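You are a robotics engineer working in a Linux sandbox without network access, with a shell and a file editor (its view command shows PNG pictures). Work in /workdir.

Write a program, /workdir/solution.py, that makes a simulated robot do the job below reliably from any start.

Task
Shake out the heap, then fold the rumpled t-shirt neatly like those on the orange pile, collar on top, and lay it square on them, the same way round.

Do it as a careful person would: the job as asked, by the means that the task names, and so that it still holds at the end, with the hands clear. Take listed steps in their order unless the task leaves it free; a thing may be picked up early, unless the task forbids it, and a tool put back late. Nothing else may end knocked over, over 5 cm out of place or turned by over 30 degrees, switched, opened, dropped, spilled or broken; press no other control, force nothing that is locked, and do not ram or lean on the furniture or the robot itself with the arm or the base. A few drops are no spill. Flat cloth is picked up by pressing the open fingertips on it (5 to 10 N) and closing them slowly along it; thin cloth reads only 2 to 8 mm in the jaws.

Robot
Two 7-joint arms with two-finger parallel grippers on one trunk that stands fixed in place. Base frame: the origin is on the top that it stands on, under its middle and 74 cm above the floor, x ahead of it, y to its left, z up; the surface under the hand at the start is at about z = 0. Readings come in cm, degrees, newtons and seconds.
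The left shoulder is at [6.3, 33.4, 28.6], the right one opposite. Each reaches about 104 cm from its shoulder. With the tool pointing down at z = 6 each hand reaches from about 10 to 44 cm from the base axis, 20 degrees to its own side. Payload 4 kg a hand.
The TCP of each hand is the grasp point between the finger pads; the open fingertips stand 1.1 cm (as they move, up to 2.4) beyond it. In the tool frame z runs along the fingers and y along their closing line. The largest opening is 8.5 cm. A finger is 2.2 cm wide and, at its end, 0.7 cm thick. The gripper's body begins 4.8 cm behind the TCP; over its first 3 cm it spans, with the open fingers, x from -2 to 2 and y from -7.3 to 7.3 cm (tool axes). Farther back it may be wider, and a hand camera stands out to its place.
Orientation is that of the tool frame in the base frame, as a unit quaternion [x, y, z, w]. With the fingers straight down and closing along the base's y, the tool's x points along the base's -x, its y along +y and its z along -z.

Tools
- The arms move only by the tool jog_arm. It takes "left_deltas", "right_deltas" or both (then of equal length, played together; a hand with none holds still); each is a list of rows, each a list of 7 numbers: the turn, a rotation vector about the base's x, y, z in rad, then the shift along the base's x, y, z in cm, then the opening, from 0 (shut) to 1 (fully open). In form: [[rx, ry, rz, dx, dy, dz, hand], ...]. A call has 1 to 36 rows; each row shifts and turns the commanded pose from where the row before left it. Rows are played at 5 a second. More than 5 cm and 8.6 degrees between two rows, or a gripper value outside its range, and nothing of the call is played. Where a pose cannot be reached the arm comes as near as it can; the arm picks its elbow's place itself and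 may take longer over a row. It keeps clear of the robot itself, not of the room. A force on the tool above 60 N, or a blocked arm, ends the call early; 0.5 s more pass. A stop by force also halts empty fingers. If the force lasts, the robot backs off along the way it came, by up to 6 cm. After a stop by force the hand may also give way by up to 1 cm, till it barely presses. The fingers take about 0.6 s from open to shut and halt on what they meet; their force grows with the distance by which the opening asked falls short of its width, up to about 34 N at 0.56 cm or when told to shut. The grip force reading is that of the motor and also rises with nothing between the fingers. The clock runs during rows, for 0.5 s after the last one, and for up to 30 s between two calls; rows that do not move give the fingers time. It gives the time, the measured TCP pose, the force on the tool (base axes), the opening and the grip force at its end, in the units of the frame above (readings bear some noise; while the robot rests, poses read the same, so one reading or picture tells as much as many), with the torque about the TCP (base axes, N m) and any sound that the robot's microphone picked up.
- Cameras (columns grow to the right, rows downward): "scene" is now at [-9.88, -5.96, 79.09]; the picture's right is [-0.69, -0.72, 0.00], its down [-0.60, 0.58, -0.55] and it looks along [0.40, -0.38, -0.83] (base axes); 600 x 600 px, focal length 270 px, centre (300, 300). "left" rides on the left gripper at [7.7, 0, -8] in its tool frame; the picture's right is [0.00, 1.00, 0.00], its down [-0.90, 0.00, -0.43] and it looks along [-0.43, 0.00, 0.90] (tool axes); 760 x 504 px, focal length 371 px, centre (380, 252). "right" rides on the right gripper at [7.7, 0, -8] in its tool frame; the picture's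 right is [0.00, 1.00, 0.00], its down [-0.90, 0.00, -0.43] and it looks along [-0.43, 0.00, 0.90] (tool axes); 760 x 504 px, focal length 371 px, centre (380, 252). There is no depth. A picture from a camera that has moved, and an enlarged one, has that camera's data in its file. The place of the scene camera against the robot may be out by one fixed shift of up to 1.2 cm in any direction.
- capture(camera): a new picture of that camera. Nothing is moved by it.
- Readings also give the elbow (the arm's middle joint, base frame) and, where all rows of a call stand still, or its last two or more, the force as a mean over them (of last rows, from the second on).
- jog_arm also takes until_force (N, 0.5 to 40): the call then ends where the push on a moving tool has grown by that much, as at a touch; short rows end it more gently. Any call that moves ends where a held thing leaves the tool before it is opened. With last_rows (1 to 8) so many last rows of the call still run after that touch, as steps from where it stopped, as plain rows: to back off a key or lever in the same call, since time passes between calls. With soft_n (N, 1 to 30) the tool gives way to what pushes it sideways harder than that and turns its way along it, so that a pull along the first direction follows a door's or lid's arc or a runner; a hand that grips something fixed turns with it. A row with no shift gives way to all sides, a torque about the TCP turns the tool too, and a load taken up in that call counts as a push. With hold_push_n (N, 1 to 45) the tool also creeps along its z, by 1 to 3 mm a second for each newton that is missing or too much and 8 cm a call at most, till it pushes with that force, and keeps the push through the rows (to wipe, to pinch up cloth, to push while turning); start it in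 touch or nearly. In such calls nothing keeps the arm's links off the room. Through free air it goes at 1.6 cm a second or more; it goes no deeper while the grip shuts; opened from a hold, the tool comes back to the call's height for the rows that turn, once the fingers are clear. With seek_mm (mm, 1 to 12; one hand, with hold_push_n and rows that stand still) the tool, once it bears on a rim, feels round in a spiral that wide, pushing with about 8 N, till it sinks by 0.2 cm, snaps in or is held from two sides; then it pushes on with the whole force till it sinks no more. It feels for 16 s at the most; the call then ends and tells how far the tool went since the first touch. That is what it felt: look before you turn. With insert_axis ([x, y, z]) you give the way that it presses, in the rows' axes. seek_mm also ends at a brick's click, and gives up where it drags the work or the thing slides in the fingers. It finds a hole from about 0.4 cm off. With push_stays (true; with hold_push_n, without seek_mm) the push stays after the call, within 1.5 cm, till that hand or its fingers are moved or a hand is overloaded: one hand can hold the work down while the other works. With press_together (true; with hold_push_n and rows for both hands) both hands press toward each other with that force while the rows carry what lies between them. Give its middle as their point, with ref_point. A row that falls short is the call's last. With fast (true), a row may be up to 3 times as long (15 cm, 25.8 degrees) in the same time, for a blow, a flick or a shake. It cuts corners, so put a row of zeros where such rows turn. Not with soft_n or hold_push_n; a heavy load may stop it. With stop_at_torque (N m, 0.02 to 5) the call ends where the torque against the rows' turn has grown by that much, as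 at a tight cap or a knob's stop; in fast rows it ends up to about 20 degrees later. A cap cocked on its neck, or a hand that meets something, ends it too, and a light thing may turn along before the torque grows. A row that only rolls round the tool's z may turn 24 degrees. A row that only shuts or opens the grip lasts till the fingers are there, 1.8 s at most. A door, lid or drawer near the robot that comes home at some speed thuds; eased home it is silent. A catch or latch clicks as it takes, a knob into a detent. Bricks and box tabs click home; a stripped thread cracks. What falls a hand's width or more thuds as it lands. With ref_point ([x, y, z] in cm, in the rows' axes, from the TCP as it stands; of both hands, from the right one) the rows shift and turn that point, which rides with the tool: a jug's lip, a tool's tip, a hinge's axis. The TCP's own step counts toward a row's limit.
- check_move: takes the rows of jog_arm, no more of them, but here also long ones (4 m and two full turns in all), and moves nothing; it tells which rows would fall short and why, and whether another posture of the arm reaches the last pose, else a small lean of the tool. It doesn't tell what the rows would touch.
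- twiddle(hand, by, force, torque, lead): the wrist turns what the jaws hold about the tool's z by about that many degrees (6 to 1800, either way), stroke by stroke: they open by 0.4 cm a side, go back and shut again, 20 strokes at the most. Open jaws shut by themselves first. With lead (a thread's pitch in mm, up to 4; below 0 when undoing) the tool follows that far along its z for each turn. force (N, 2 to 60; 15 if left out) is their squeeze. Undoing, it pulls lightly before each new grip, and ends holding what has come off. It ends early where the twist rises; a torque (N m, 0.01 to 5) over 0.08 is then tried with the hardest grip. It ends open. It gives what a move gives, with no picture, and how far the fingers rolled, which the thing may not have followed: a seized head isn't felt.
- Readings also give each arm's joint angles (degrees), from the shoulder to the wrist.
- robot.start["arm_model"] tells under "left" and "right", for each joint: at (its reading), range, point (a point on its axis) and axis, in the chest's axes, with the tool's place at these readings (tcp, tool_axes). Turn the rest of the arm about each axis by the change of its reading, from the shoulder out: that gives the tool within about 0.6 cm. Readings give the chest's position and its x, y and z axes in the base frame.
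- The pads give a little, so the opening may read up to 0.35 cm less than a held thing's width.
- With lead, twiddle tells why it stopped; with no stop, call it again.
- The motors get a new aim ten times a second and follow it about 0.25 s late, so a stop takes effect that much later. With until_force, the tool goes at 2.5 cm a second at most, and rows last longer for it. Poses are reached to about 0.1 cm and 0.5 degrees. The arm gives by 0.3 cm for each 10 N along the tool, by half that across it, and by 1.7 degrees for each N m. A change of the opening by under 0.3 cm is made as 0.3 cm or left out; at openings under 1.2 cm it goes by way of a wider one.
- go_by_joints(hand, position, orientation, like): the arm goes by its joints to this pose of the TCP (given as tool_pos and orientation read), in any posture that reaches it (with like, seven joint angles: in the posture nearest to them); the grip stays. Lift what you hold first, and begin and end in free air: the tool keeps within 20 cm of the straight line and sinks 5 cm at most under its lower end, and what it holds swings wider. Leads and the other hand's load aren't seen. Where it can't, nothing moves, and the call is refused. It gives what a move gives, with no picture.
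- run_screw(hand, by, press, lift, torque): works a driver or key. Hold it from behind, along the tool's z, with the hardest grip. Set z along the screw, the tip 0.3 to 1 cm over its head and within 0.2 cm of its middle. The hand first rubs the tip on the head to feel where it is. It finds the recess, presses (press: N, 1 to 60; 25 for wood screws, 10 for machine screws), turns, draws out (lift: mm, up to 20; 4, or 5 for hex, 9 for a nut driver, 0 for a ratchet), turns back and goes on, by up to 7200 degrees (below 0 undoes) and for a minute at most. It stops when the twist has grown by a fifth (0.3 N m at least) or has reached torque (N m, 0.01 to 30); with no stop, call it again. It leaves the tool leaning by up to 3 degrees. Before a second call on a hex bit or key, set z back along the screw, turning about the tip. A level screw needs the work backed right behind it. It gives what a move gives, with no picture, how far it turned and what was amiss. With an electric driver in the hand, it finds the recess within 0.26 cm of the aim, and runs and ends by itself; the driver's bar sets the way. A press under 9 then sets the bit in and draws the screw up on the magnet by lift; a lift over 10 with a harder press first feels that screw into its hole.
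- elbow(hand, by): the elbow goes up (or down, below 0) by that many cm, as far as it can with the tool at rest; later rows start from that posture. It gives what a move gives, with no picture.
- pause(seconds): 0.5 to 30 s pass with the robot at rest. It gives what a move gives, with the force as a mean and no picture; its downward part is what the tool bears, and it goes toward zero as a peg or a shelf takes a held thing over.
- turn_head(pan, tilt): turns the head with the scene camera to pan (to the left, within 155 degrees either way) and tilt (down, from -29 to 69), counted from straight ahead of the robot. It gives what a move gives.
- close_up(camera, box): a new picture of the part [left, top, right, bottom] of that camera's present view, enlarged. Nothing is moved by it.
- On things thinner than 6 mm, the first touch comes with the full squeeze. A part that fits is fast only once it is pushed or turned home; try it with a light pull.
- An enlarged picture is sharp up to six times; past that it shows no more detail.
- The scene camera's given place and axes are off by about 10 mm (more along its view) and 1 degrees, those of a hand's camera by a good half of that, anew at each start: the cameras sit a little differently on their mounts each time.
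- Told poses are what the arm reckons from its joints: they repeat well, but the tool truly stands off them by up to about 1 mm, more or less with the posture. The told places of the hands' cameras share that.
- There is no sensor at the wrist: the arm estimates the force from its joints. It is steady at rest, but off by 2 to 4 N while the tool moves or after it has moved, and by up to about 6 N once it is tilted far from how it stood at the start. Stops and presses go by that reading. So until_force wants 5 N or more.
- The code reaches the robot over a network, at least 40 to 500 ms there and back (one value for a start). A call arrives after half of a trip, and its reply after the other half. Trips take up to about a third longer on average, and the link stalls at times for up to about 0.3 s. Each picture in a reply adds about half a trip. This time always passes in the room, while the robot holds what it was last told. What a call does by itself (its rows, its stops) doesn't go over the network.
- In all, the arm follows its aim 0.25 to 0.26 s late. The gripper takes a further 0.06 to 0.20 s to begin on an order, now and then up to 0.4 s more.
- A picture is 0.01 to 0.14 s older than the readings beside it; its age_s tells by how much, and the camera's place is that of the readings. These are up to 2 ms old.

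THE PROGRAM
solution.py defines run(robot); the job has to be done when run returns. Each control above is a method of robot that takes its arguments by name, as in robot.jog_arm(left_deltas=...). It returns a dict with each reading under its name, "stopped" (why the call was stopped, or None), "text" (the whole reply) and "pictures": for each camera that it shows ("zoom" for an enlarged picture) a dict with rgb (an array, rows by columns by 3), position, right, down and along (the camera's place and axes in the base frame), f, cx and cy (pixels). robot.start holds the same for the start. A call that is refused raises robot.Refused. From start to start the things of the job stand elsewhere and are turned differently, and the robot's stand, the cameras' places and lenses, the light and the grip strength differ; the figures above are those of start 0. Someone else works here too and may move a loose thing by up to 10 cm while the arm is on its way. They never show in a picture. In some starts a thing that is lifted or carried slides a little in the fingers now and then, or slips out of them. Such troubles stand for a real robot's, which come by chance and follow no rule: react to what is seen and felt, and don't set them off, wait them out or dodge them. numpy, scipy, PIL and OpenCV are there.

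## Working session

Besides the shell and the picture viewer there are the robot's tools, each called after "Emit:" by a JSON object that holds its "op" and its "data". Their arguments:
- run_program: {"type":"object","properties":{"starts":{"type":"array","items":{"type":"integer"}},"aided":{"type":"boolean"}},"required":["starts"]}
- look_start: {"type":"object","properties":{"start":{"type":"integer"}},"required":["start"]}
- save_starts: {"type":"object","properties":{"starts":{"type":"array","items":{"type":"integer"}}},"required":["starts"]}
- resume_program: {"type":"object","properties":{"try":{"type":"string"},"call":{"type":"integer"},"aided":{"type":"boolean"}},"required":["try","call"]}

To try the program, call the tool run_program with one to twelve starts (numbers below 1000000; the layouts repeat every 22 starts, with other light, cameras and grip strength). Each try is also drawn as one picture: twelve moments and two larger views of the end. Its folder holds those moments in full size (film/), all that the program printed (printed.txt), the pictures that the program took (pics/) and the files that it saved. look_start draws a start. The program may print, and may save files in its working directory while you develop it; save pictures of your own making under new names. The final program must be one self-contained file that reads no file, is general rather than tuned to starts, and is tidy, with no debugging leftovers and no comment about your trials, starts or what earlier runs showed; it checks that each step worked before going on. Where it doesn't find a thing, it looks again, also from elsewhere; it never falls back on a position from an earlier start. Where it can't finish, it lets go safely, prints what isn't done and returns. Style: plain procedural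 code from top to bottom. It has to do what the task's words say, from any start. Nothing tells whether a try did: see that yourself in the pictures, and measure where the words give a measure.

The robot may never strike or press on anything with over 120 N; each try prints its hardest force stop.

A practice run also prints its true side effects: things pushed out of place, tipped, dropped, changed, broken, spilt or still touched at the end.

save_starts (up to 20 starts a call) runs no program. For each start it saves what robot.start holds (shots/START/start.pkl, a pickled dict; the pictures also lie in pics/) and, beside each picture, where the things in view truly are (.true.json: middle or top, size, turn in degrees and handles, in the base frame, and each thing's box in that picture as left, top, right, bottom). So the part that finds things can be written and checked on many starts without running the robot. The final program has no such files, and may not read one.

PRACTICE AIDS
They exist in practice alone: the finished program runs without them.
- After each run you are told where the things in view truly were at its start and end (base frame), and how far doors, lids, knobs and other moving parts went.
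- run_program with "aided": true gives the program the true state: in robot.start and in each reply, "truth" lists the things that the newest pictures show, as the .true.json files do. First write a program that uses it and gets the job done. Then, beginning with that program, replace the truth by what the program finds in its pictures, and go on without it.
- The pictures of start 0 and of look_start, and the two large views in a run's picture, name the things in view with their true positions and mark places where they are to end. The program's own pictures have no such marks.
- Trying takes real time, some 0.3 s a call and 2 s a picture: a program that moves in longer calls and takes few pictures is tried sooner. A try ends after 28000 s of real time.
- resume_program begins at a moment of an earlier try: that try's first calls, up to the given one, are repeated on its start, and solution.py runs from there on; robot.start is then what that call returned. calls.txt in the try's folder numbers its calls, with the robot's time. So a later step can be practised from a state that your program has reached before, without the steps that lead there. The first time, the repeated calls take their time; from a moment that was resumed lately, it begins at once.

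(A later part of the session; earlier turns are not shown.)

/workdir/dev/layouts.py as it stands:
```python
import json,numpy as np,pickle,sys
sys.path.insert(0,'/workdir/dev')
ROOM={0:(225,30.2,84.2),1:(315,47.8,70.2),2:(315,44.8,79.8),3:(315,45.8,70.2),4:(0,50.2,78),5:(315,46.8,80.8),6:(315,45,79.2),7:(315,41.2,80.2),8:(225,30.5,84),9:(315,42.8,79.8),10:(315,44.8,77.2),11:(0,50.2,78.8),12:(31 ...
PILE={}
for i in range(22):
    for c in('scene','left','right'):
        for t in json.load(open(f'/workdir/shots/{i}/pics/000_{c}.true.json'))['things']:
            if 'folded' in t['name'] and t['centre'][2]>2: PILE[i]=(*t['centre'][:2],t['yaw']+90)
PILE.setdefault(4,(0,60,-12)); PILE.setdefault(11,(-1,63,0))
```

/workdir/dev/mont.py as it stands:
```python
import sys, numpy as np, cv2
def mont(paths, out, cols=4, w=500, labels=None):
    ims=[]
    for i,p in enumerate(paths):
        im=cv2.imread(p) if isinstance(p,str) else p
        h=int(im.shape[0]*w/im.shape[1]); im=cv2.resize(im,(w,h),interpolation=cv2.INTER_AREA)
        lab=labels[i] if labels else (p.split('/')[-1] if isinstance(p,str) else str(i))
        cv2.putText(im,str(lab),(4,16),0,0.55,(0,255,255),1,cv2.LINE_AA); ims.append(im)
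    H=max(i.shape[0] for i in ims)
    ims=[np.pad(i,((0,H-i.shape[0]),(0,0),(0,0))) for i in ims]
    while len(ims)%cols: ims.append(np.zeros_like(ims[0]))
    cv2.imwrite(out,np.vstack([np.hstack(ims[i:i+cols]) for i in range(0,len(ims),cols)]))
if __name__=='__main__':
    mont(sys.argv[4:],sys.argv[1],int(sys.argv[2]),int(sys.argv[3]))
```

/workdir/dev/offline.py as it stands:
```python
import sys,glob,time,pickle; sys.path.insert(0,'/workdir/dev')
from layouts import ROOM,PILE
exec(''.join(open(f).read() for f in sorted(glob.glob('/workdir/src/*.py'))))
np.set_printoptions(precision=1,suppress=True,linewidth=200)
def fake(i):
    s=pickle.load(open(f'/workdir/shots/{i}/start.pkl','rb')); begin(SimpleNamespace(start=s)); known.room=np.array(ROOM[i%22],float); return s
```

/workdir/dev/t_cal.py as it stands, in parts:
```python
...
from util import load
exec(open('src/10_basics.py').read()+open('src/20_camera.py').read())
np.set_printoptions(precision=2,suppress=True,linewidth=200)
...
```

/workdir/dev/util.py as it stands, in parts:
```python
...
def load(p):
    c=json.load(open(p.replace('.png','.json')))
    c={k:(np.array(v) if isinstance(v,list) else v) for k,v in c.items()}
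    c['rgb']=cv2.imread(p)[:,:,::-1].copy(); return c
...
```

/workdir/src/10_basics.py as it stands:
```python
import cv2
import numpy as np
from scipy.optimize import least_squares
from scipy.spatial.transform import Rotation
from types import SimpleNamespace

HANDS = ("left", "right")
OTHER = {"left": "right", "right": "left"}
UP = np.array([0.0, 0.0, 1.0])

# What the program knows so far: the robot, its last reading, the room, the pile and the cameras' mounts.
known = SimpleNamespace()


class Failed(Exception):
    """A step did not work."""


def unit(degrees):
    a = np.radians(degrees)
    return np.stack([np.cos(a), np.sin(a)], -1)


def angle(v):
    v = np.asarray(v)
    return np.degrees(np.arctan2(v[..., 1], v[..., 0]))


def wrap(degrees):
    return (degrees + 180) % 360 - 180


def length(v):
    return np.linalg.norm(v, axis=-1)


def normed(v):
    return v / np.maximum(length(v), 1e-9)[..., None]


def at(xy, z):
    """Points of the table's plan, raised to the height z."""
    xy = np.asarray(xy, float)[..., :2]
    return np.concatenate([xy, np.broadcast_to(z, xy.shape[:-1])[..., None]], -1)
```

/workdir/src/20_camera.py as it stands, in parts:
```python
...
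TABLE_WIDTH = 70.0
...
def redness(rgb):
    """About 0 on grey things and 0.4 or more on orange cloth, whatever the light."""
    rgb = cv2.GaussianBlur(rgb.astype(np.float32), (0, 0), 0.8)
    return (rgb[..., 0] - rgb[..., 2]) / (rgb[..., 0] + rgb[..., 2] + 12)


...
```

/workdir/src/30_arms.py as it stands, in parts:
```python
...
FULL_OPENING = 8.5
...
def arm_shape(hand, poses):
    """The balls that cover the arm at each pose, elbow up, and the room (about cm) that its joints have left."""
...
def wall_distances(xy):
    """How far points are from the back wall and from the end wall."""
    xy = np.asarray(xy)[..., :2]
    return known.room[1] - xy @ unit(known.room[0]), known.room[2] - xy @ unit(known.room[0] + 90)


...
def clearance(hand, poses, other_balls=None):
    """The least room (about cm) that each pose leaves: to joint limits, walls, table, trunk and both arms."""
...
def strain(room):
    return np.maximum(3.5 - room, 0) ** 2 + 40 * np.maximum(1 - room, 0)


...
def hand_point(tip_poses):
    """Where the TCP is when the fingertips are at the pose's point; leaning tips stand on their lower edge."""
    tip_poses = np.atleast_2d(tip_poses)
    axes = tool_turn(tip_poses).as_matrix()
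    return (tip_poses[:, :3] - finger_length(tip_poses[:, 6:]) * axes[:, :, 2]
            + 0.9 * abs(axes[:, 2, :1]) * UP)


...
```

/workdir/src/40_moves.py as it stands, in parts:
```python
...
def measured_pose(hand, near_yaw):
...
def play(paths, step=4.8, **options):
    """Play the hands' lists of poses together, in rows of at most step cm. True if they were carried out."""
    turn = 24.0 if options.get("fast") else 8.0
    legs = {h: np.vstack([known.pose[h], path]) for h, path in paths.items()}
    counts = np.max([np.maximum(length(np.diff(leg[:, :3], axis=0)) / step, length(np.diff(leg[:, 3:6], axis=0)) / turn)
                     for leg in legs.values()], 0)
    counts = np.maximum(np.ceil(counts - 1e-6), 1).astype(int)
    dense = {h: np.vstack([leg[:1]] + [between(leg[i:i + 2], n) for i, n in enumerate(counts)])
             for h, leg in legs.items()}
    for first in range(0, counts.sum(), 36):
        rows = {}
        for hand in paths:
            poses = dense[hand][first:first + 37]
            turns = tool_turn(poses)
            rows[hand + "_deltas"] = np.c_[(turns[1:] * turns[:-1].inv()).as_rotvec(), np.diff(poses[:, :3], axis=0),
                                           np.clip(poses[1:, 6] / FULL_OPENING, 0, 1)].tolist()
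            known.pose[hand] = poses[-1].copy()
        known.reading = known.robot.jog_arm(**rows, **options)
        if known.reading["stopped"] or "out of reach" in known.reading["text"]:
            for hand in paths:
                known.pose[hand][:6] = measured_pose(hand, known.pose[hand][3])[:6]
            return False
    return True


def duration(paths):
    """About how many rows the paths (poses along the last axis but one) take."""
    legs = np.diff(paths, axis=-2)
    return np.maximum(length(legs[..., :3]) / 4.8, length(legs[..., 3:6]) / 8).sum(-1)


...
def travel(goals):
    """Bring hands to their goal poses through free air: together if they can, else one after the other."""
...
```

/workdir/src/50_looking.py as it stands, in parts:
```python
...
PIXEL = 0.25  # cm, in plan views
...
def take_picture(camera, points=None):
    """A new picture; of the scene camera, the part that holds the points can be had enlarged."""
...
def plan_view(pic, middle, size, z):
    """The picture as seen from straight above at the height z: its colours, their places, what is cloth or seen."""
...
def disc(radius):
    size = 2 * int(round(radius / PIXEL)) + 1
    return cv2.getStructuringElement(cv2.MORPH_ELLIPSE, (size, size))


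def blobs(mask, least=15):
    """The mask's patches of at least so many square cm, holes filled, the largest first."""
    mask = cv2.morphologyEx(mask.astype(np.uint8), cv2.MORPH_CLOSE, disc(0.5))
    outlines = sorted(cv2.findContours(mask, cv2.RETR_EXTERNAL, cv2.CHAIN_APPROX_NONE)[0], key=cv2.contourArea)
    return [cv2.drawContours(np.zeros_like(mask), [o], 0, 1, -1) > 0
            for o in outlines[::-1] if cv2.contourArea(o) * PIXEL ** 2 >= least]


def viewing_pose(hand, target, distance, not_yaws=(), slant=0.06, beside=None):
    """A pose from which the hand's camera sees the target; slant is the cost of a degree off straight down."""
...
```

Emit:
{"op": "run_program", "data": {"starts": [0,1,3,4,6,7,8,11,13,14,18,20], "aided": true}}

```text
start 0: the program ran to its end; ended at 9 s after 10 calls; force stops 0; side effects: none; picture: runs/008_start0/film.png
truly, at the start (base frame, cm): orange club t-shirt middle [36.0, -47.5, 3.5], its own corners (two of the hem, then the upper outer ends) [[42.5, -42.9, 0.2], [37.7, -49.0, 0.1], [28.6, -40.8, 0.1], [45.2, -49.5, 0.3]], the middle of its top edge [25.5, -49.1, 0.2], 17% lying open; folded orange t-shirt middle [49.7, -25.7, 3.1], turned 142.0 degrees; folded orange t-shirt middle [49.5, -27.3, 1.0], turned 139.0 degrees
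truly, at the end (base frame, cm): orange club t-shirt middle [36.0, -47.5, 3.5], its own corners (two of the hem, then the upper outer ends) [[42.5, -42.9, 0.2], [37.7, -49.0, 0.1], [28.6, -40.8, 0.1], [45.2, -49.5, 0.3]], the middle of its top edge [25.5, -49.1, 0.2], 17% lying open; folded orange t-shirt middle [49.7, -25.7, 3.1], turned 142.0 degrees; folded orange t-shirt middle [49.5, -27.3, 1.0], turned 139.0 degrees

start 1: the program ran to its end; ended at 11 s after 10 calls; force stops 0; side effects: none; picture: runs/008_start1/film.png
truly, at the start (base frame, cm): orange club t-shirt middle [52.2, 8.1, 3.5], its own corners (two of the hem, then the upper outer ends) [[46.7, 14.0, 0.2], [53.4, 10.0, 0.1], [46.4, -0.1, 0.1], [53.0, 17.5, 0.3]], the middle of its top edge [55.1, -2.1, 0.2], 17% lying open; folded orange t-shirt middle [32.7, 38.8, 3.1], turned -131.0 degrees; folded orange t-shirt middle [34.1, 38.5, 1.0], turned -133.0 degrees
truly, at the end (base frame, cm): orange club t-shirt middle [52.2, 8.1, 3.5], its own corners (two of the hem, then the upper outer ends) [[46.7, 14.0, 0.2], [53.4, 10.0, 0.1], [46.4, -0.1, 0.1], [53.0, 17.5, 0.3]], the middle of its top edge [55.1, -2.1, 0.2], 17% lying open

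start 3: the program ran to its end; ended at 11 s after 10 calls; force stops 0; side effects: none; picture: runs/008_start3/film.png
truly, at the start (base frame, cm): orange club t-shirt middle [53.3, 9.1, 3.5], its own corners (two of the hem, then the upper outer ends) [[49.1, 16.0, 0.2], [54.9, 10.8, 0.1], [46.2, 2.1, 0.1], [55.8, 18.2, 0.3]], the middle of its top edge [54.3, -1.4, 0.2], 17% lying open; folded orange t-shirt middle [34.2, 40.8, 3.1], turned -130.0 degrees; folded orange t-shirt middle [35.7, 40.5, 1.0], turned -132.0 degrees
truly, at the end (base frame, cm): orange club t-shirt middle [53.3, 9.1, 3.5], its own corners (two of the hem, then the upper outer ends) [[49.1, 16.0, 0.2], [54.9, 10.8, 0.1], [46.2, 2.1, 0.1], [55.8, 18.2, 0.3]], the middle of its top edge [54.3, -1.4, 0.2], 17% lying open

start 4: the program ran to its end; ended at 10 s after 10 calls; force stops 0; side effects: none; picture: runs/008_start4/film.png
truly, at the start (base frame, cm): orange club t-shirt middle [31.5, 46.7, 3.5], its own corners (two of the hem, then the upper outer ends) [[23.7, 44.7, 0.2], [30.4, 48.7, 0.1], [36.0, 37.7, 0.1], [23.6, 51.8, 0.3]], the middle of its top edge [41.9, 44.4, 0.2], 17% lying open
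truly, at the end (base frame, cm): orange club t-shirt middle [31.5, 46.7, 3.5], its own corners (two of the hem, then the upper outer ends) [[23.7, 44.7, 0.2], [30.4, 48.7, 0.1], [36.0, 37.7, 0.1], [23.6, 51.8, 0.3]], the middle of its top edge [41.9, 44.4, 0.2], 17% lying open

start 6: the program ran to its end; ended at 11 s after 10 calls; force stops 0; side effects: none; picture: runs/008_start6/film.png
truly, at the start (base frame, cm): orange club t-shirt middle [54.9, 16.0, 3.5], its own corners (two of the hem, then the upper outer ends) [[51.4, 23.2, 0.2], [56.7, 17.5, 0.1], [47.1, 9.8, 0.1], [58.4, 24.8, 0.3]], the middle of its top edge [54.8, 5.4, 0.2], 17% lying open; folded orange t-shirt middle [38.2, 43.5, 3.1], turned -159.0 degrees; folded orange t-shirt middle [39.2, 43.1, 1.0], turned -162.0 degrees
truly, at the end (base frame, cm): orange club t-shirt middle [54.9, 16.0, 3.5], its own corners (two of the hem, then the upper outer ends) [[51.4, 23.2, 0.2], [56.7, 17.5, 0.1], [47.1, 9.8, 0.1], [58.4, 24.8, 0.3]], the middle of its top edge [54.8, 5.4, 0.2], 17% lying open

start 7: the program ran to its end; ended at 12 s after 10 calls; force stops 0; side effects: none; picture: runs/008_start7/film.png
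truly, at the start (base frame, cm): orange club t-shirt middle [62.7, 23.1, 3.5], its own corners (two of the hem, then the upper outer ends) [[57.7, 29.5, 0.2], [64.1, 25.0, 0.1], [56.3, 15.4, 0.1], [64.2, 32.5, 0.3]], the middle of its top edge [64.8, 12.7, 0.2], 18% lying open; folded orange t-shirt middle [38.9, 46.0, 3.1], turned -119.0 degrees; folded orange t-shirt middle [40.6, 46.3, 1.0], turned -121.0 degrees
truly, at the end (base frame, cm): orange club t-shirt middle [62.7, 23.1, 3.5], its own corners (two of the hem, then the upper outer ends) [[57.7, 29.5, 0.2], [64.1, 25.0, 0.1], [56.3, 15.4, 0.1], [64.2, 32.5, 0.3]], the middle of its top edge [64.8, 12.7, 0.2], 18% lying open

start 8: the program ran to its end; ended at 10 s after 10 calls; force stops 0; side effects: none; picture: runs/008_start8/film.png
truly, at the start (base frame, cm): orange club t-shirt middle [32.1, -58.3, 3.5], its own corners (two of the hem, then the upper outer ends) [[37.8, -52.6, 0.2], [34.1, -59.4, 0.1], [23.7, -52.8, 0.1], [41.5, -58.7, 0.3]], the middle of its top edge [22.0, -61.5, 0.2], 17% lying open; folded orange t-shirt middle [54.9, -25.0, 3.1], turned 114.0 degrees; folded orange t-shirt middle [54.3, -25.8, 1.0], turned 111.0 degrees
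truly, at the end (base frame, cm): orange club t-shirt middle [32.1, -58.3, 3.5], its own corners (two of the hem, then the upper outer ends) [[37.8, -52.6, 0.2], [34.1, -59.4, 0.1], [23.7, -52.8, 0.1], [41.5, -58.7, 0.3]], the middle of its top edge [22.0, -61.5, 0.2], 17% lying open; folded orange t-shirt middle [54.9, -25.0, 3.1], turned 114.0 degrees

start 11: the program ran to its end; ended at 10 s after 10 calls; force stops 0; side effects: none; picture: runs/008_start11/film.png
truly, at the start (base frame, cm): orange club t-shirt middle [35.7, 58.4, 3.5], its own corners (two of the hem, then the upper outer ends) [[27.8, 60.0, 0.2], [35.6, 60.7, 0.1], [35.8, 48.4, 0.1], [30.9, 66.5, 0.3]], the middle of its top edge [44.0, 51.8, 0.2], 17% lying open
truly, at the end (base frame, cm): orange club t-shirt middle [35.7, 58.4, 3.5], its own corners (two of the hem, then the upper outer ends) [[27.8, 60.0, 0.2], [35.6, 60.7, 0.1], [35.8, 48.4, 0.1], [30.9, 66.5, 0.3]], the middle of its top edge [44.0, 51.8, 0.2], 17% lying open

start 13: the program ran to its end; ended at 15 s after 10 calls; force stops 0; side effects: none; picture: runs/008_start13/film.png
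truly, at the start (base frame, cm): orange club t-shirt middle [65.5, 22.8, 3.5], its own corners (two of the hem, then the upper outer ends) [[62.1, 30.2, 0.2], [67.3, 24.3, 0.1], [57.4, 16.8, 0.1], [69.1, 31.5, 0.3]], the middle of its top edge [65.1, 12.2, 0.2], 17% lying open; folded orange t-shirt middle [42.2, 43.3, 3.1], turned -122.0 degrees; folded orange t-shirt middle [43.9, 43.5, 1.0], turned -125.0 degrees
truly, at the end (base frame, cm): orange club t-shirt middle [65.5, 22.8, 3.5], its own corners (two of the hem, then the upper outer ends) [[62.1, 30.2, 0.2], [67.3, 24.3, 0.1], [57.4, 16.8, 0.1], [69.1, 31.5, 0.3]], the middle of its top edge [65.1, 12.2, 0.2], 17% lying open

start 14: the program ran to its end; ended at 10 s after 10 calls; force stops 0; side effects: none; picture: runs/008_start14/film.png
truly, at the start (base frame, cm): orange club t-shirt middle [34.3, -57.6, 3.5], its own corners (two of the hem, then the upper outer ends) [[38.7, -50.8, 0.2], [36.5, -58.3, 0.1], [24.9, -54.0, 0.1], [43.6, -56.0, 0.3]], the middle of its top edge [25.1, -62.9, 0.2], 17% lying open; folded orange t-shirt middle [55.2, -20.7, 3.1], turned 138.0 degrees; folded orange t-shirt middle [54.9, -21.8, 1.0], turned 135.0 degrees
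truly, at the end (base frame, cm): orange club t-shirt middle [34.3, -57.6, 3.5], its own corners (two of the hem, then the upper outer ends) [[38.7, -50.8, 0.2], [36.5, -58.3, 0.1], [24.9, -54.0, 0.1], [43.6, -56.0, 0.3]], the middle of its top edge [25.1, -62.9, 0.2], 17% lying open

start 18: the program ran to its end; ended at 10 s after 10 calls; force stops 0; side effects: none; picture: runs/008_start18/film.png
truly, at the start (base frame, cm): orange club t-shirt middle [36.0, -59.2, 3.5], its own corners (two of the hem, then the upper outer ends) [[42.8, -55.0, 0.2], [37.6, -60.8, 0.1], [29.0, -52.0, 0.1], [45.0, -61.7, 0.3]], the middle of its top edge [25.4, -60.1, 0.2], 17% lying open; folded orange t-shirt middle [47.8, -26.2, 3.1], turned 138.0 degrees; folded orange t-shirt middle [47.5, -27.3, 1.0], turned 135.0 degrees
truly, at the end (base frame, cm): orange club t-shirt middle [36.0, -59.2, 3.5], its own corners (two of the hem, then the upper outer ends) [[42.8, -55.0, 0.2], [37.6, -60.8, 0.1], [29.0, -52.0, 0.1], [45.0, -61.7, 0.3]], the middle of its top edge [25.4, -60.1, 0.2], 17% lying open; folded orange t-shirt middle [47.8, -26.2, 3.1], turned 138.0 degrees; folded orange t-shirt middle [47.5, -27.3, 1.0], turned 135.0 degrees

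start 20: the program ran to its end; ended at 10 s after 10 calls; force stops 0; side effects: none; picture: runs/008_start20/film.png
truly, at the start (base frame, cm): orange club t-shirt middle [63.8, 25.9, 3.5], its own corners (two of the hem, then the upper outer ends) [[56.9, 30.2, 0.2], [64.5, 28.1, 0.1], [60.5, 16.5, 0.1], [62.0, 35.2, 0.3]], the middle of its top edge [69.4, 16.9, 0.2], 17% lying open; folded orange t-shirt middle [40.3, 44.4, 3.1], turned -127.0 degrees; folded orange t-shirt middle [41.9, 44.4, 1.0], turned -130.0 degrees
truly, at the end (base frame, cm): orange club t-shirt middle [63.8, 25.9, 3.5], its own corners (two of the hem, then the upper outer ends) [[56.9, 30.2, 0.2], [64.5, 28.1, 0.1], [60.5, 16.5, 0.1], [62.0, 35.2, 0.3]], the middle of its top edge [69.4, 16.9, 0.2], 17% lying open; folded orange t-shirt middle [40.3, 44.4, 3.1], turned -127.0 degrees
```

```bash
cd /workdir; grep -h -A0 -E "ELBOW|reach" runs/008_*/log.txt | head; for i in 0 1 3 4 6 7 8 11 13 14 18 20; do echo $i $(grep '^room' runs/008_start$i/log.txt | cut -c1-210); done; cat runs/008_start13/log.txt | cut -c1-220 | head -12
cat > dev/t_sv.py <<'E'
exec(open('/workdir/dev/offline.py').read())
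from mont import mont
ims=[]
for i in (0,4,13):
    shots,room,mount=pickle.load(open(f'/workdir/runs/008_start{i}/shots.pkl','rb'))
    for c,p in shots[3:]:
        im=p['rgb'].copy(); im[p['robot']]=im[p['robot']]*0.7+np.array([0,50,0]); ims.append(im[...,::-1])
mont(ims,'view/a.png',6,260)
E
python3 dev/t_sv.py
```

```text
      ELBOW left off by 11 [13.3, -20.0, 31.7, 111.0, 7.5, 76.6, 3.5]
--
      ELBOW left off by 11 [153.2, -33.3, 125.0, 65.6, 22.8, 84.2, 78.4]
--
      ELBOW left off by 11 [151.9, -40.3, 122.1, 54.8, 24.3, 96.2, 80.7]
0 room [225. 30.3 84.5] {'scene': array([-0.2, -0.4, -0.3, -0.8, -0.1, 0. ]), 'left': array([-0.1, 0.2, 0.6, 0.3, -0.2, 0.1]), 'right': array([-0.6, -0.2, -0.6, 0.5, -0.3, -0.4])}
1 room [315.1 45. 69.4] {'scene': array([-0.7, 0.4, 0.2, 0.5, 0.8, -0. ]), 'left': array([ 0. , 0.2, -0.7, 0.1, 0.3, -0.2]), 'right': array([-0.2, -0.1, -0.5, -0.1, -0.2, 0.6])}
3 room [315.1 45. 69.4] {'scene': array([-0.1, -0. , 2.3, -0.2, -0.2, -0.2]), 'left': array([ 0.2, -0.6, -1.4, -0.2, -0. , 0.1]), 'right': array([-0.1, -0.4, -0.9, -0.1, -0.6, 0.2])}
4 room [360.2 50.1 74.9] {'scene': array([-0.8, -0.2, 0.1, 1.2, -0.2, 1.3]), 'left': array([-0.4, -0.2, 0.1, -0.1, 0.2, 0.1]), 'right': array([ 0.4, -0.1, -0. , -0. , -0.1, 0.4])}
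6 room [315.1 45.2 79.9] {'scene': array([ 0.4, -0.8, 1.2, -0.9, 0.5, 0.9]), 'left': array([ 0.2, 0.3, 0.1, 0.2, -0.4, -0.4]), 'right': array([ 0. , -0.6, -0. , -0.4, 0.1, 0. ])}
7 room [315.2 40.4 79.4] {'scene': array([-0.8, 0.2, 0.6, 0.3, 0. , 0.3]), 'left': array([ 0.1, -0.1, 0.2, -0.1, 0.1, 0.4]), 'right': array([ 0.2, 0.1, -1.4, -0.2, -0.2, 0.1])}
8 room [225.1 30.3 84.3] {'scene': array([-0.3, -0.3, 0.9, -0.2, 0.2, -0.3]), 'left': array([ 0.4, 0. , -0.4, 0.1, -0.3, 0.3]), 'right': array([-1.2, -0.1, 0.1, 0.6, 0.2, -0.4])}
11 room [ 0. 49.8 79.3] {'scene': array([ 1.1, -0.5, -0.5, 0.1, 0.6, -0.6]), 'left': array([-0.7, -0.1, 0. , 0.4, 0.2, -0.1]), 'right': array([-0.1, 0. , 0.1, 0. , 0.2, -0.2])}
13 room [314.9 44.9 79.2] {'scene': array([-0.4, -0.4, -0.6, -0.6, 0.3, 0.4]), 'left': array([-0.2, 0.2, 0.7, 0.3, 0.2, 0.6]), 'right': array([-0.2, 0.3, -0.3, 0.1, 0.2, 0. ])}
14 room [225.4 29.9 83.8] {'scene': array([ 0.3, 0. , 0.3, -0.2, 0.2, -0. ]), 'left': array([ 0.2, -0.3, -0.5, -0.7, 0.1, -0.5]), 'right': array([-0.4, -0.3, -0.4, -0.1, -0.8, 0.9])}
18 room [225.3 30.2 84.2] {'scene': array([ 1. , -0.4, -0.4, 0.3, 0.7, 0.7]), 'left': array([ 0. , -0.1, 0.7, 0.1, -0.3, -0.2]), 'right': array([-0.6, 0.5, -0.4, 0.5, -0.5, 0.9])}
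20 room [315.1 44.9 79.1] {'scene': array([-0.9, 0.1, 2.6, -0.6, 0.4, -1.4]), 'left': array([-0.5, -0.3, 0.7, -0.1, -0.1, -0.6]), 'right': array([ 0. , 0.2, -0.1, 0.1, 0.1, -0. ])}
[1 jog_arm11 t=3.5 wall=4/4] L[58.  19.1 35.7] y99 l7,7 w8.51 F[-0.2  0.1  0.2] R[36.8 -2.1 35.7] y94 l7,7 w8.51 F[ 4.  -1.2 -0.1]  
      own [[62.1, 30.2, 0.2], [67.3, 24.3, 0.1], [57.4, 16.8, 0.1], [69.1, 31.5, 0.3]] neck [65.1, 12.2, 0.2] open 0.17 top 12.7
[2 capture {'camera': 'left'}]
[3 capture {'camera': 'right'}]
[4 turn_head0 t=6.5 wall=2/10] L[58.  19.1 35.6] y99 l7,7 w8.51 F[0.  1.2 1. ] R[36.8 -2.1 35.7] y94 l7,7 w8.51 F[ 4.  -1.2 -0.2]  
[5 capture {'camera': 'scene'}]
[6 jog_arm11 t=10.5 wall=4/18] L[53.2 12.3 36.1] y25 l0,0 w8.51 F[-1.   0.8  1.6] R[25.7 -9.2 35.8] y13 l10,0 w8.51 F[1.1 0.  0.8]  
[7 capture {'camera': 'left'}]
[8 capture {'camera': 'right'}]
[9 turn_head0 t=13.7 wall=3/25] L[53.2 12.3 36.1] y25 l0,0 w8.51 F[-0.9  0.8  1.3] R[25.7 -9.2 35.8] y13 l10,0 w8.51 F[1.1 0.1 0.7]  
[10 capture {'camera': 'scene'}]
room [314.9  44.9  79.2] {'scene': array([-0.4, -0.4, -0.6, -0.6,  0.3,  0.4]), 'left': array([-0.2,  0.2,  0.7,  0.3,  0.2,  0.6]), 'right': array([-0.2,  0.3, -0.3,  0.1,  0.2,  0. ])}
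```

View /workdir/view/a.png

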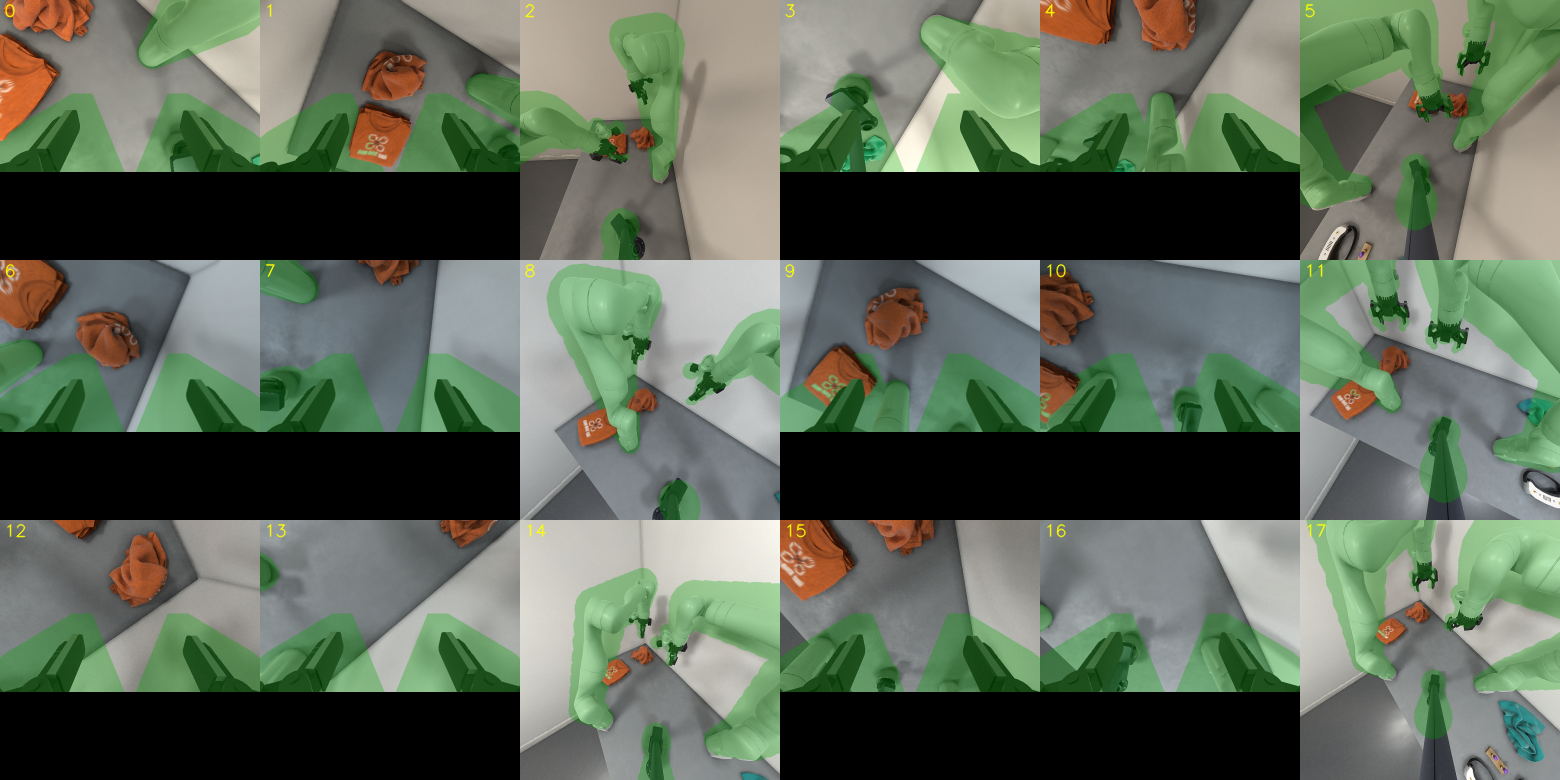

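```bash
cd /workdir; python3 - <<'E'
s=open('src/40_moves.py').read()
old=s[s.index("            known.pose[hand] = poses[-1].copy()"):s.index("def duration")]
new='''            known.pose[hand] = poses[-1].copy()
        known.reading = known.robot.jog_arm(**rows, **options)
        for hand in paths:
            known.pose[hand][:6] = measured_pose(hand, known.pose[hand][3])[:6]
        if known.reading["stopped"] or "out of reach" in known.reading["text"]:
            return False
    return True


'''
s=s.replace(old,new)
open('src/40_moves.py','w').write(s)
s=open('src/10_basics.py').read()
s=s.replace("from scipy.optimize","from scipy.ndimage import map_coordinates\nfrom scipy.optimize")
s=s.rstrip()+'''


def placed(points, frames):
    """Points given in a frame's own axes, in the base frame; a frame is [x, y, heading of its x axis]."""
    points, frames = np.asarray(points, float), np.asarray(frames, float)[..., None, :]
    xy = frames[..., :2] + points[:, :1] * unit(frames[..., 2]) + points[:, 1:2] * unit(frames[..., 2] + 90)
    return xy if points.shape[1] == 2 else at(xy, points[:, 2])


def within(xy, frame):
    """Points of the base frame in the axes of the frame."""
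    return (np.asarray(xy)[..., :2] - frame[:2]) @ unit(frame[2] + np.array([0, 90])).T


'''
open('src/10_basics.py','w').write(s)
E
cat > src/60_table.py <<'E'
# ---------------------------------------------------------------- the pile and the free table

def common_view(pics, middle, size, z):
    """The plan view in which cloth is only what every picture that sees the place shows as cloth."""
    views = [plan_view(pic, middle, size, z) for pic in pics]
    seen = np.sum([view.seen for view in views], 0)
    cloth = np.sum([view.cloth for view in views], 0)
    back, end = wall_distances(views[0].xy)
    on_table = (back > 0) & (end > 0) & (back < TABLE_WIDTH + 5)
    return SimpleNamespace(xy=views[0].xy, seen=seen > 0, cloth=on_table & (cloth > 0.8 * seen))


def solid(mask):
    return np.any(blobs(mask) + [mask], 0)


def printed(view, blob):
    """The white print within a patch of cloth."""
    inner = cv2.erode(blob.astype(np.uint8), disc(1.0)) > 0
    return inner & (redness(view.rgb) < 0.3) & (view.rgb.mean(2) > np.median(view.rgb[blob].mean(1)))


def box_of(view, blob):
    """The frame (x along the longer sides) and the size of the box round a patch, and how well it fills it."""
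    blob = cv2.morphologyEx(blob.astype(np.uint8), cv2.MORPH_OPEN, disc(1.0)) > 0
    middle, size, turn = cv2.minAreaRect(view.xy[blob].astype(np.float32))
    frame = np.array([*middle, turn + 90 * (size[1] > size[0])])
    return frame, np.array(sorted(size)[::-1]), blob.sum() * PIXEL ** 2 / np.prod(size)


def pile_distance(xy):
    beyond = abs(within(xy, known.pile)) - known.pile_size / 2
    return length(np.maximum(beyond, 0)) + np.minimum(beyond.max(-1), 0)


def table_room(xy):
    """How far points are from the table's edges and from everything that stands on it."""
    xy = np.asarray(xy)[..., :2]
    back, end = wall_distances(xy)
    bases = [length(xy - shoulder[:2]) - 5.5 for shoulder in known.shoulder.values()]
    return np.minimum.reduce([back, end, TABLE_WIDTH - back, length(xy) - 6, xy[..., 0] + 2, pile_distance(xy), *bases])


def map_reach():
    """For each hand, the cost of having its fingertips at each point of a grid over the table."""
    grid = np.stack(np.meshgrid(np.arange(-20, 92, 4.0), np.arange(-88, 92, 4.0), np.arange(0, 80, 20.0),
                                indexing="ij"), -1)
    back, end = wall_distances(grid)
    known.reach = {}
    for hand in HANDS:
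        near = (np.minimum(back, end) > -2) & (back < TABLE_WIDTH + 25) & (length(grid - known.shoulder[hand]) < 95)
        points = grid[near]
        heading = angle(points - known.shoulder[hand])
        best = np.full(len(points), 60.0)
        for tilt, way in [(0, 0)] + [(t, w) for t in (25, 50, 75) for w in (0, -50, 50, -110, 110)]:
            rows = np.flatnonzero((best > 0.03 * tilt) & (tilt < 30 + 1.5 * points[:, 2]))
            poses = np.c_[points[rows], heading[rows] + way + 180 * (abs(way) > 90) / 2 * -np.sign(way),
                          tilt * unit(heading[rows] + way), 0 * rows]
            poses[:, :3] = hand_point(poses)
            best[rows] = np.minimum(best[rows], strain(clearance(hand, poses) - 1) + 0.03 * tilt)
        known.reach[hand] = np.full(grid.shape[:3], 60.0)
        known.reach[hand][near] = best


def reach_cost(hand, points):
    cells = (np.asarray(points) - [-20, -88, 0]) / [4, 4, 20]
    return map_coordinates(known.reach[hand], np.moveaxis(cells, -1, 0), order=1, mode="nearest")


def crossing_cost(points):
    """The cost of the arms coming near each other with the hands at these points."""
    part = np.array([1.0, 0.75, 0.5])[:, None]
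    left, right = (known.shoulder[h][:2] + part * (points[h][..., None, :2] - known.shoulder[h][:2]) for h in HANDS)
    gap = length(left[..., :, None, :] - right[..., None, :, :]).min((-1, -2))
    return 0.15 * np.maximum(22 - gap, 0) ** 2 + 0.3 * np.maximum(points["right"][..., 1] - points["left"][..., 1], 0)


def best_frames(lying, points, extra=None, count=1, margin=3.0):
    """(cost, frame) of the best places for a motion: cloth will be at lying, the hands at their points."""
    spots = np.stack(np.meshgrid(np.arange(-20, 90, 2.0), np.arange(-80, 80, 2.0)), -1).reshape(-1, 2)
    spots = spots[table_room(spots + 0.0) > 4]
    frames = np.c_[np.repeat(spots, 36, 0), np.tile(np.arange(0, 360, 10), len(spots))]
    cost = 0 * frames[:, 0] if extra is None else extra(frames)
    for hand in points:
        cost = cost + reach_cost(hand, placed(points[hand], frames)).max(1)
    kept = np.argsort(cost)[:8000]
    frames, cost = frames[kept], cost[kept]
    room = table_room(placed(lying, frames))
    cost += 0.25 * np.maximum(margin - room.min(1), 0) ** 2 + 2 * np.maximum(-room, 0).sum(1) - 0.05 * room.min(1)
    if len(points) == 2:
        cost += crossing_cost({h: placed(points[h], frames) for h in HANDS}).max(1)
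    best = []
    for _ in range(count):
        best.append((cost.min(), frames[cost.argmin()]))
        cost[length(frames[:, :2] - best[-1][1][:2]) + abs(wrap(frames[:, 2] - best[-1][1][2])) / 3 < 7] = np.inf
    return best


def look_down(target, size, z, hands=HANDS, distance=42):
    """A plan view round the target from whichever of the free hands can look down on it best."""
    target = at(target, z)
    hand = min(hands, key=lambda h: reach_cost(h, target[None] + 30 * UP)[0] + 0.05 * length(target - known.pose[h][:3]))
    goals = {}
    if OTHER[hand] in hands and length(known.pose[OTHER[hand]][:2] - target[:2]) < 0.5 * size + 10:
        goals[OTHER[hand]] = resting_pose(OTHER[hand], target)
    goals[hand] = viewing_pose(hand, target, distance, beside=goals.get(OTHER[hand]))
    travel(goals)
    return plan_view(take_picture(hand), target, size, z)


def resting_pose(hand, away_from):
    """A pose high up near the hand's own shoulder and well away from a point."""
    poses = np.array([[*at(known.shoulder[hand][:2] + radius * unit(heading), 32), heading + roll, 0, 0, FULL_OPENING]
                      for radius in (26, 34, 42) for heading in range(-110, 111, 10) for roll in (-70, 0, 70)])
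    other = arm_shape(OTHER[hand], [[*at(away_from, 30), angle(away_from - known.shoulder[OTHER[hand]]), 0, 0, 8]])[0]
    cost = (strain(clearance(hand, poses, other) - 2) + 0.3 * np.maximum(42 - length(poses[:, :2] - away_from[:2]), 0)
            + 0.1 * duration(np.stack([0 * poses + known.pose[hand], poses], 1)))
    return poses[cost.argmin()]


def print_height(pics, middle):
    """The height at which the pictures agree best on what lies round the middle."""
    heights, agreement = np.arange(0.6, 10, 0.2), []
    for z in heights:
        views = [plan_view(pic, middle, 14, z) for pic in pics]
        greys = [redness(view.rgb).ravel() for view in views if view.seen.mean() > 0.9]
        agreement.append(np.corrcoef(greys).mean() if len(greys) > 1 else 0)
    return heights[np.argmax(agreement)]


def find_pile_and_heap(pics):
    """Tell the pile from the heap, measure the pile from above, and give the heap's middle."""
    view = common_view(pics, (30, 0), 170, 3.0)
    cores = blobs(cv2.morphologyEx(solid(view.cloth).astype(np.uint8), cv2.MORPH_OPEN, disc(4)), 120)
    if len(cores) < 2:
        raise Failed("the pile and the heap were not both seen")
    pile, heap = sorted(cores[:2], key=lambda blob: -box_of(view, blob)[2] * blob.sum() ** 0.25)
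    middle = view.xy[pile].mean(0)
    close = look_down(middle, 44, 4.0)
    known.pile_top = print_height([close.pic] + pics, middle)
    close = plan_view(close.pic, middle, 44, known.pile_top)
    heap_core = view.xy[heap].mean(0)
    own = length(close.xy - middle) < length(close.xy - heap_core) + 4
    blob = blobs(cv2.morphologyEx(solid(close.cloth & own).astype(np.uint8), cv2.MORPH_OPEN, disc(3)))[0]
    known.pile, known.pile_size, _ = box_of(close, blob)
    if within(close.xy[printed(close, blob)], known.pile)[:, 0].mean() > 0:
        known.pile[2] += 180
    return heap_core, close


E
cat > dev/t_pile.py <<'E'
exec(open('/workdir/dev/offline.py').read())
from mont import mont
ims=[]
for i in (0,1,3,4,6,7,8,11,13,14,18,20):
    fake(i); shots,known.room,mount=pickle.load(open(f'/workdir/runs/008_start{i}/shots.pkl','rb')); pics=[p for _,p in shots]
    t=time.time(); view=common_view(pics,(30,0),170,3.0)
    cores = blobs(cv2.morphologyEx(solid(view.cloth).astype(np.uint8), cv2.MORPH_OPEN, disc(4)), 120)
    t1=time.time(); map_reach()
    print(i,[(box_of(view,b)[0],box_of(view,b)[1],round(box_of(view,b)[2],2)) for b in cores],PILE[i],[round(print_height(pics,view.xy[b].mean(0)),1) for b in cores],round(t1-t,1),round(time.time()-t1,1))
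    im=np.zeros(view.cloth.shape+(3,),np.uint8); im[view.seen]=60; im[view.cloth]=(0,100,255)
    for b in cores: im[b]=(0,200,255)
    ims.append(im)
mont(ims,'view/a.png',6,230)
E
python3 dev/t_pile.py
```

```text
0 [(array([ 49.6, -26.2,  48.8]), array([24.1, 21.4]), np.float64(0.89)), (array([ 36.2, -48.2, 169.7]), array([20.3, 15.4]), np.float64(0.81))] (49.7, -25.7, 232.0) [np.float64(4.4), np.float64(8.2)] 0.7 5.1
1 [(array([ 32.8,  39. , 136.3]), array([23.1, 21. ]), np.float64(0.92)), (array([52.7,  8.6, 86.8]), array([20.7, 15. ]), np.float64(0.81))] (32.7, 38.8, -41.0) [np.float64(3.0), np.float64(3.8)] 0.6 5.0
3 [(array([ 34. ,  41.3, 138.2]), array([23.8, 21.3]), np.float64(0.91)), (array([53.5,  9.3, 71.6]), array([20.7, 15.7]), np.float64(0.81))] (34.2, 40.8, -40.0) [np.float64(3.8), np.float64(0.8)] 0.6 5.1
4 [(array([  0.1,  54.8, 158.2]), array([24.8, 21. ]), np.float64(0.91)), (array([ 31.2,  47.5, 146.3]), array([20.1, 15.2]), np.float64(0.79))] (0, 60, -12) [np.float64(4.0), np.float64(4.0)] 0.7 5.3
6 [(array([ 38.1,  43.6, 110.2]), array([24.6, 21.1]), np.float64(0.9)), (array([55.2, 16.4, 66. ]), array([20.8, 15. ]), np.float64(0.83))] (38.2, 43.5, -69.0) [np.float64(3.6), np.float64(1.6)] 0.5 5.1
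7 [(array([ 39.1,  46. , 147.8]), array([22.8, 21.6]), np.float64(0.9)), (array([63.4, 22.7, 77.5]), array([20.6, 16.5]), np.float64(0.79))] (38.9, 46.0, -29.0) [np.float64(4.8), np.float64(6.4)] 0.5 5.0
8 [(array([ 54.5, -24.9,  21.8]), array([24.6, 21.4]), np.float64(0.92)), (array([ 32.4, -58.4, 178.4]), array([20.2, 15.2]), np.float64(0.84))] (54.9, -25.0, 204.0) [np.float64(3.8), np.float64(5.8)] 0.5 4.9
11 [(array([ -1.6,  62.2, 180. ]), array([24.8, 21.5]), np.float64(0.89)), (array([ 35.9,  58.4, 120.4]), array([20.7, 14.5]), np.float64(0.81))] (-1, 63, 0) [np.float64(9.8), np.float64(0.6)] 0.6 4.4
13 [(array([ 42.1,  43.5, 147. ]), array([23.3, 21.2]), np.float64(0.9)), (array([66. , 22.8, 67.9]), array([20.6, 15.4]), np.float64(0.81))] (42.2, 43.3, -32.0) [np.float64(4.6), np.float64(9.8)] 0.4 3.7
14 [(array([ 54.8, -20.8,  45. ]), array([24. , 20.7]), np.float64(0.9)), (array([ 34.8, -57. ,   2.9]), array([19.2, 15.2]), np.float64(0.81))] (55.2, -20.7, 228.0) [np.float64(8.0), np.float64(9.8)] 0.5 3.5
18 [(array([ 47.4, -26.4,  45. ]), array([24. , 21.2]), np.float64(0.91)), (array([ 36.1, -59.2, 158.2]), array([19.5, 15.4]), np.float64(0.83))] (47.8, -26.2, 228.0) [np.float64(3.6), np.float64(6.2)] 0.5 3.8
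20 [(array([ 40.4,  44.5, 141.3]), array([23.2, 21. ]), np.float64(0.91)), (array([ 64.2,  26. , 100.7]), array([20.6, 15.5]), np.float64(0.79))] (40.3, 44.4, -37.0) [np.float64(3.8), np.float64(9.8)] 0.5 3.5
```

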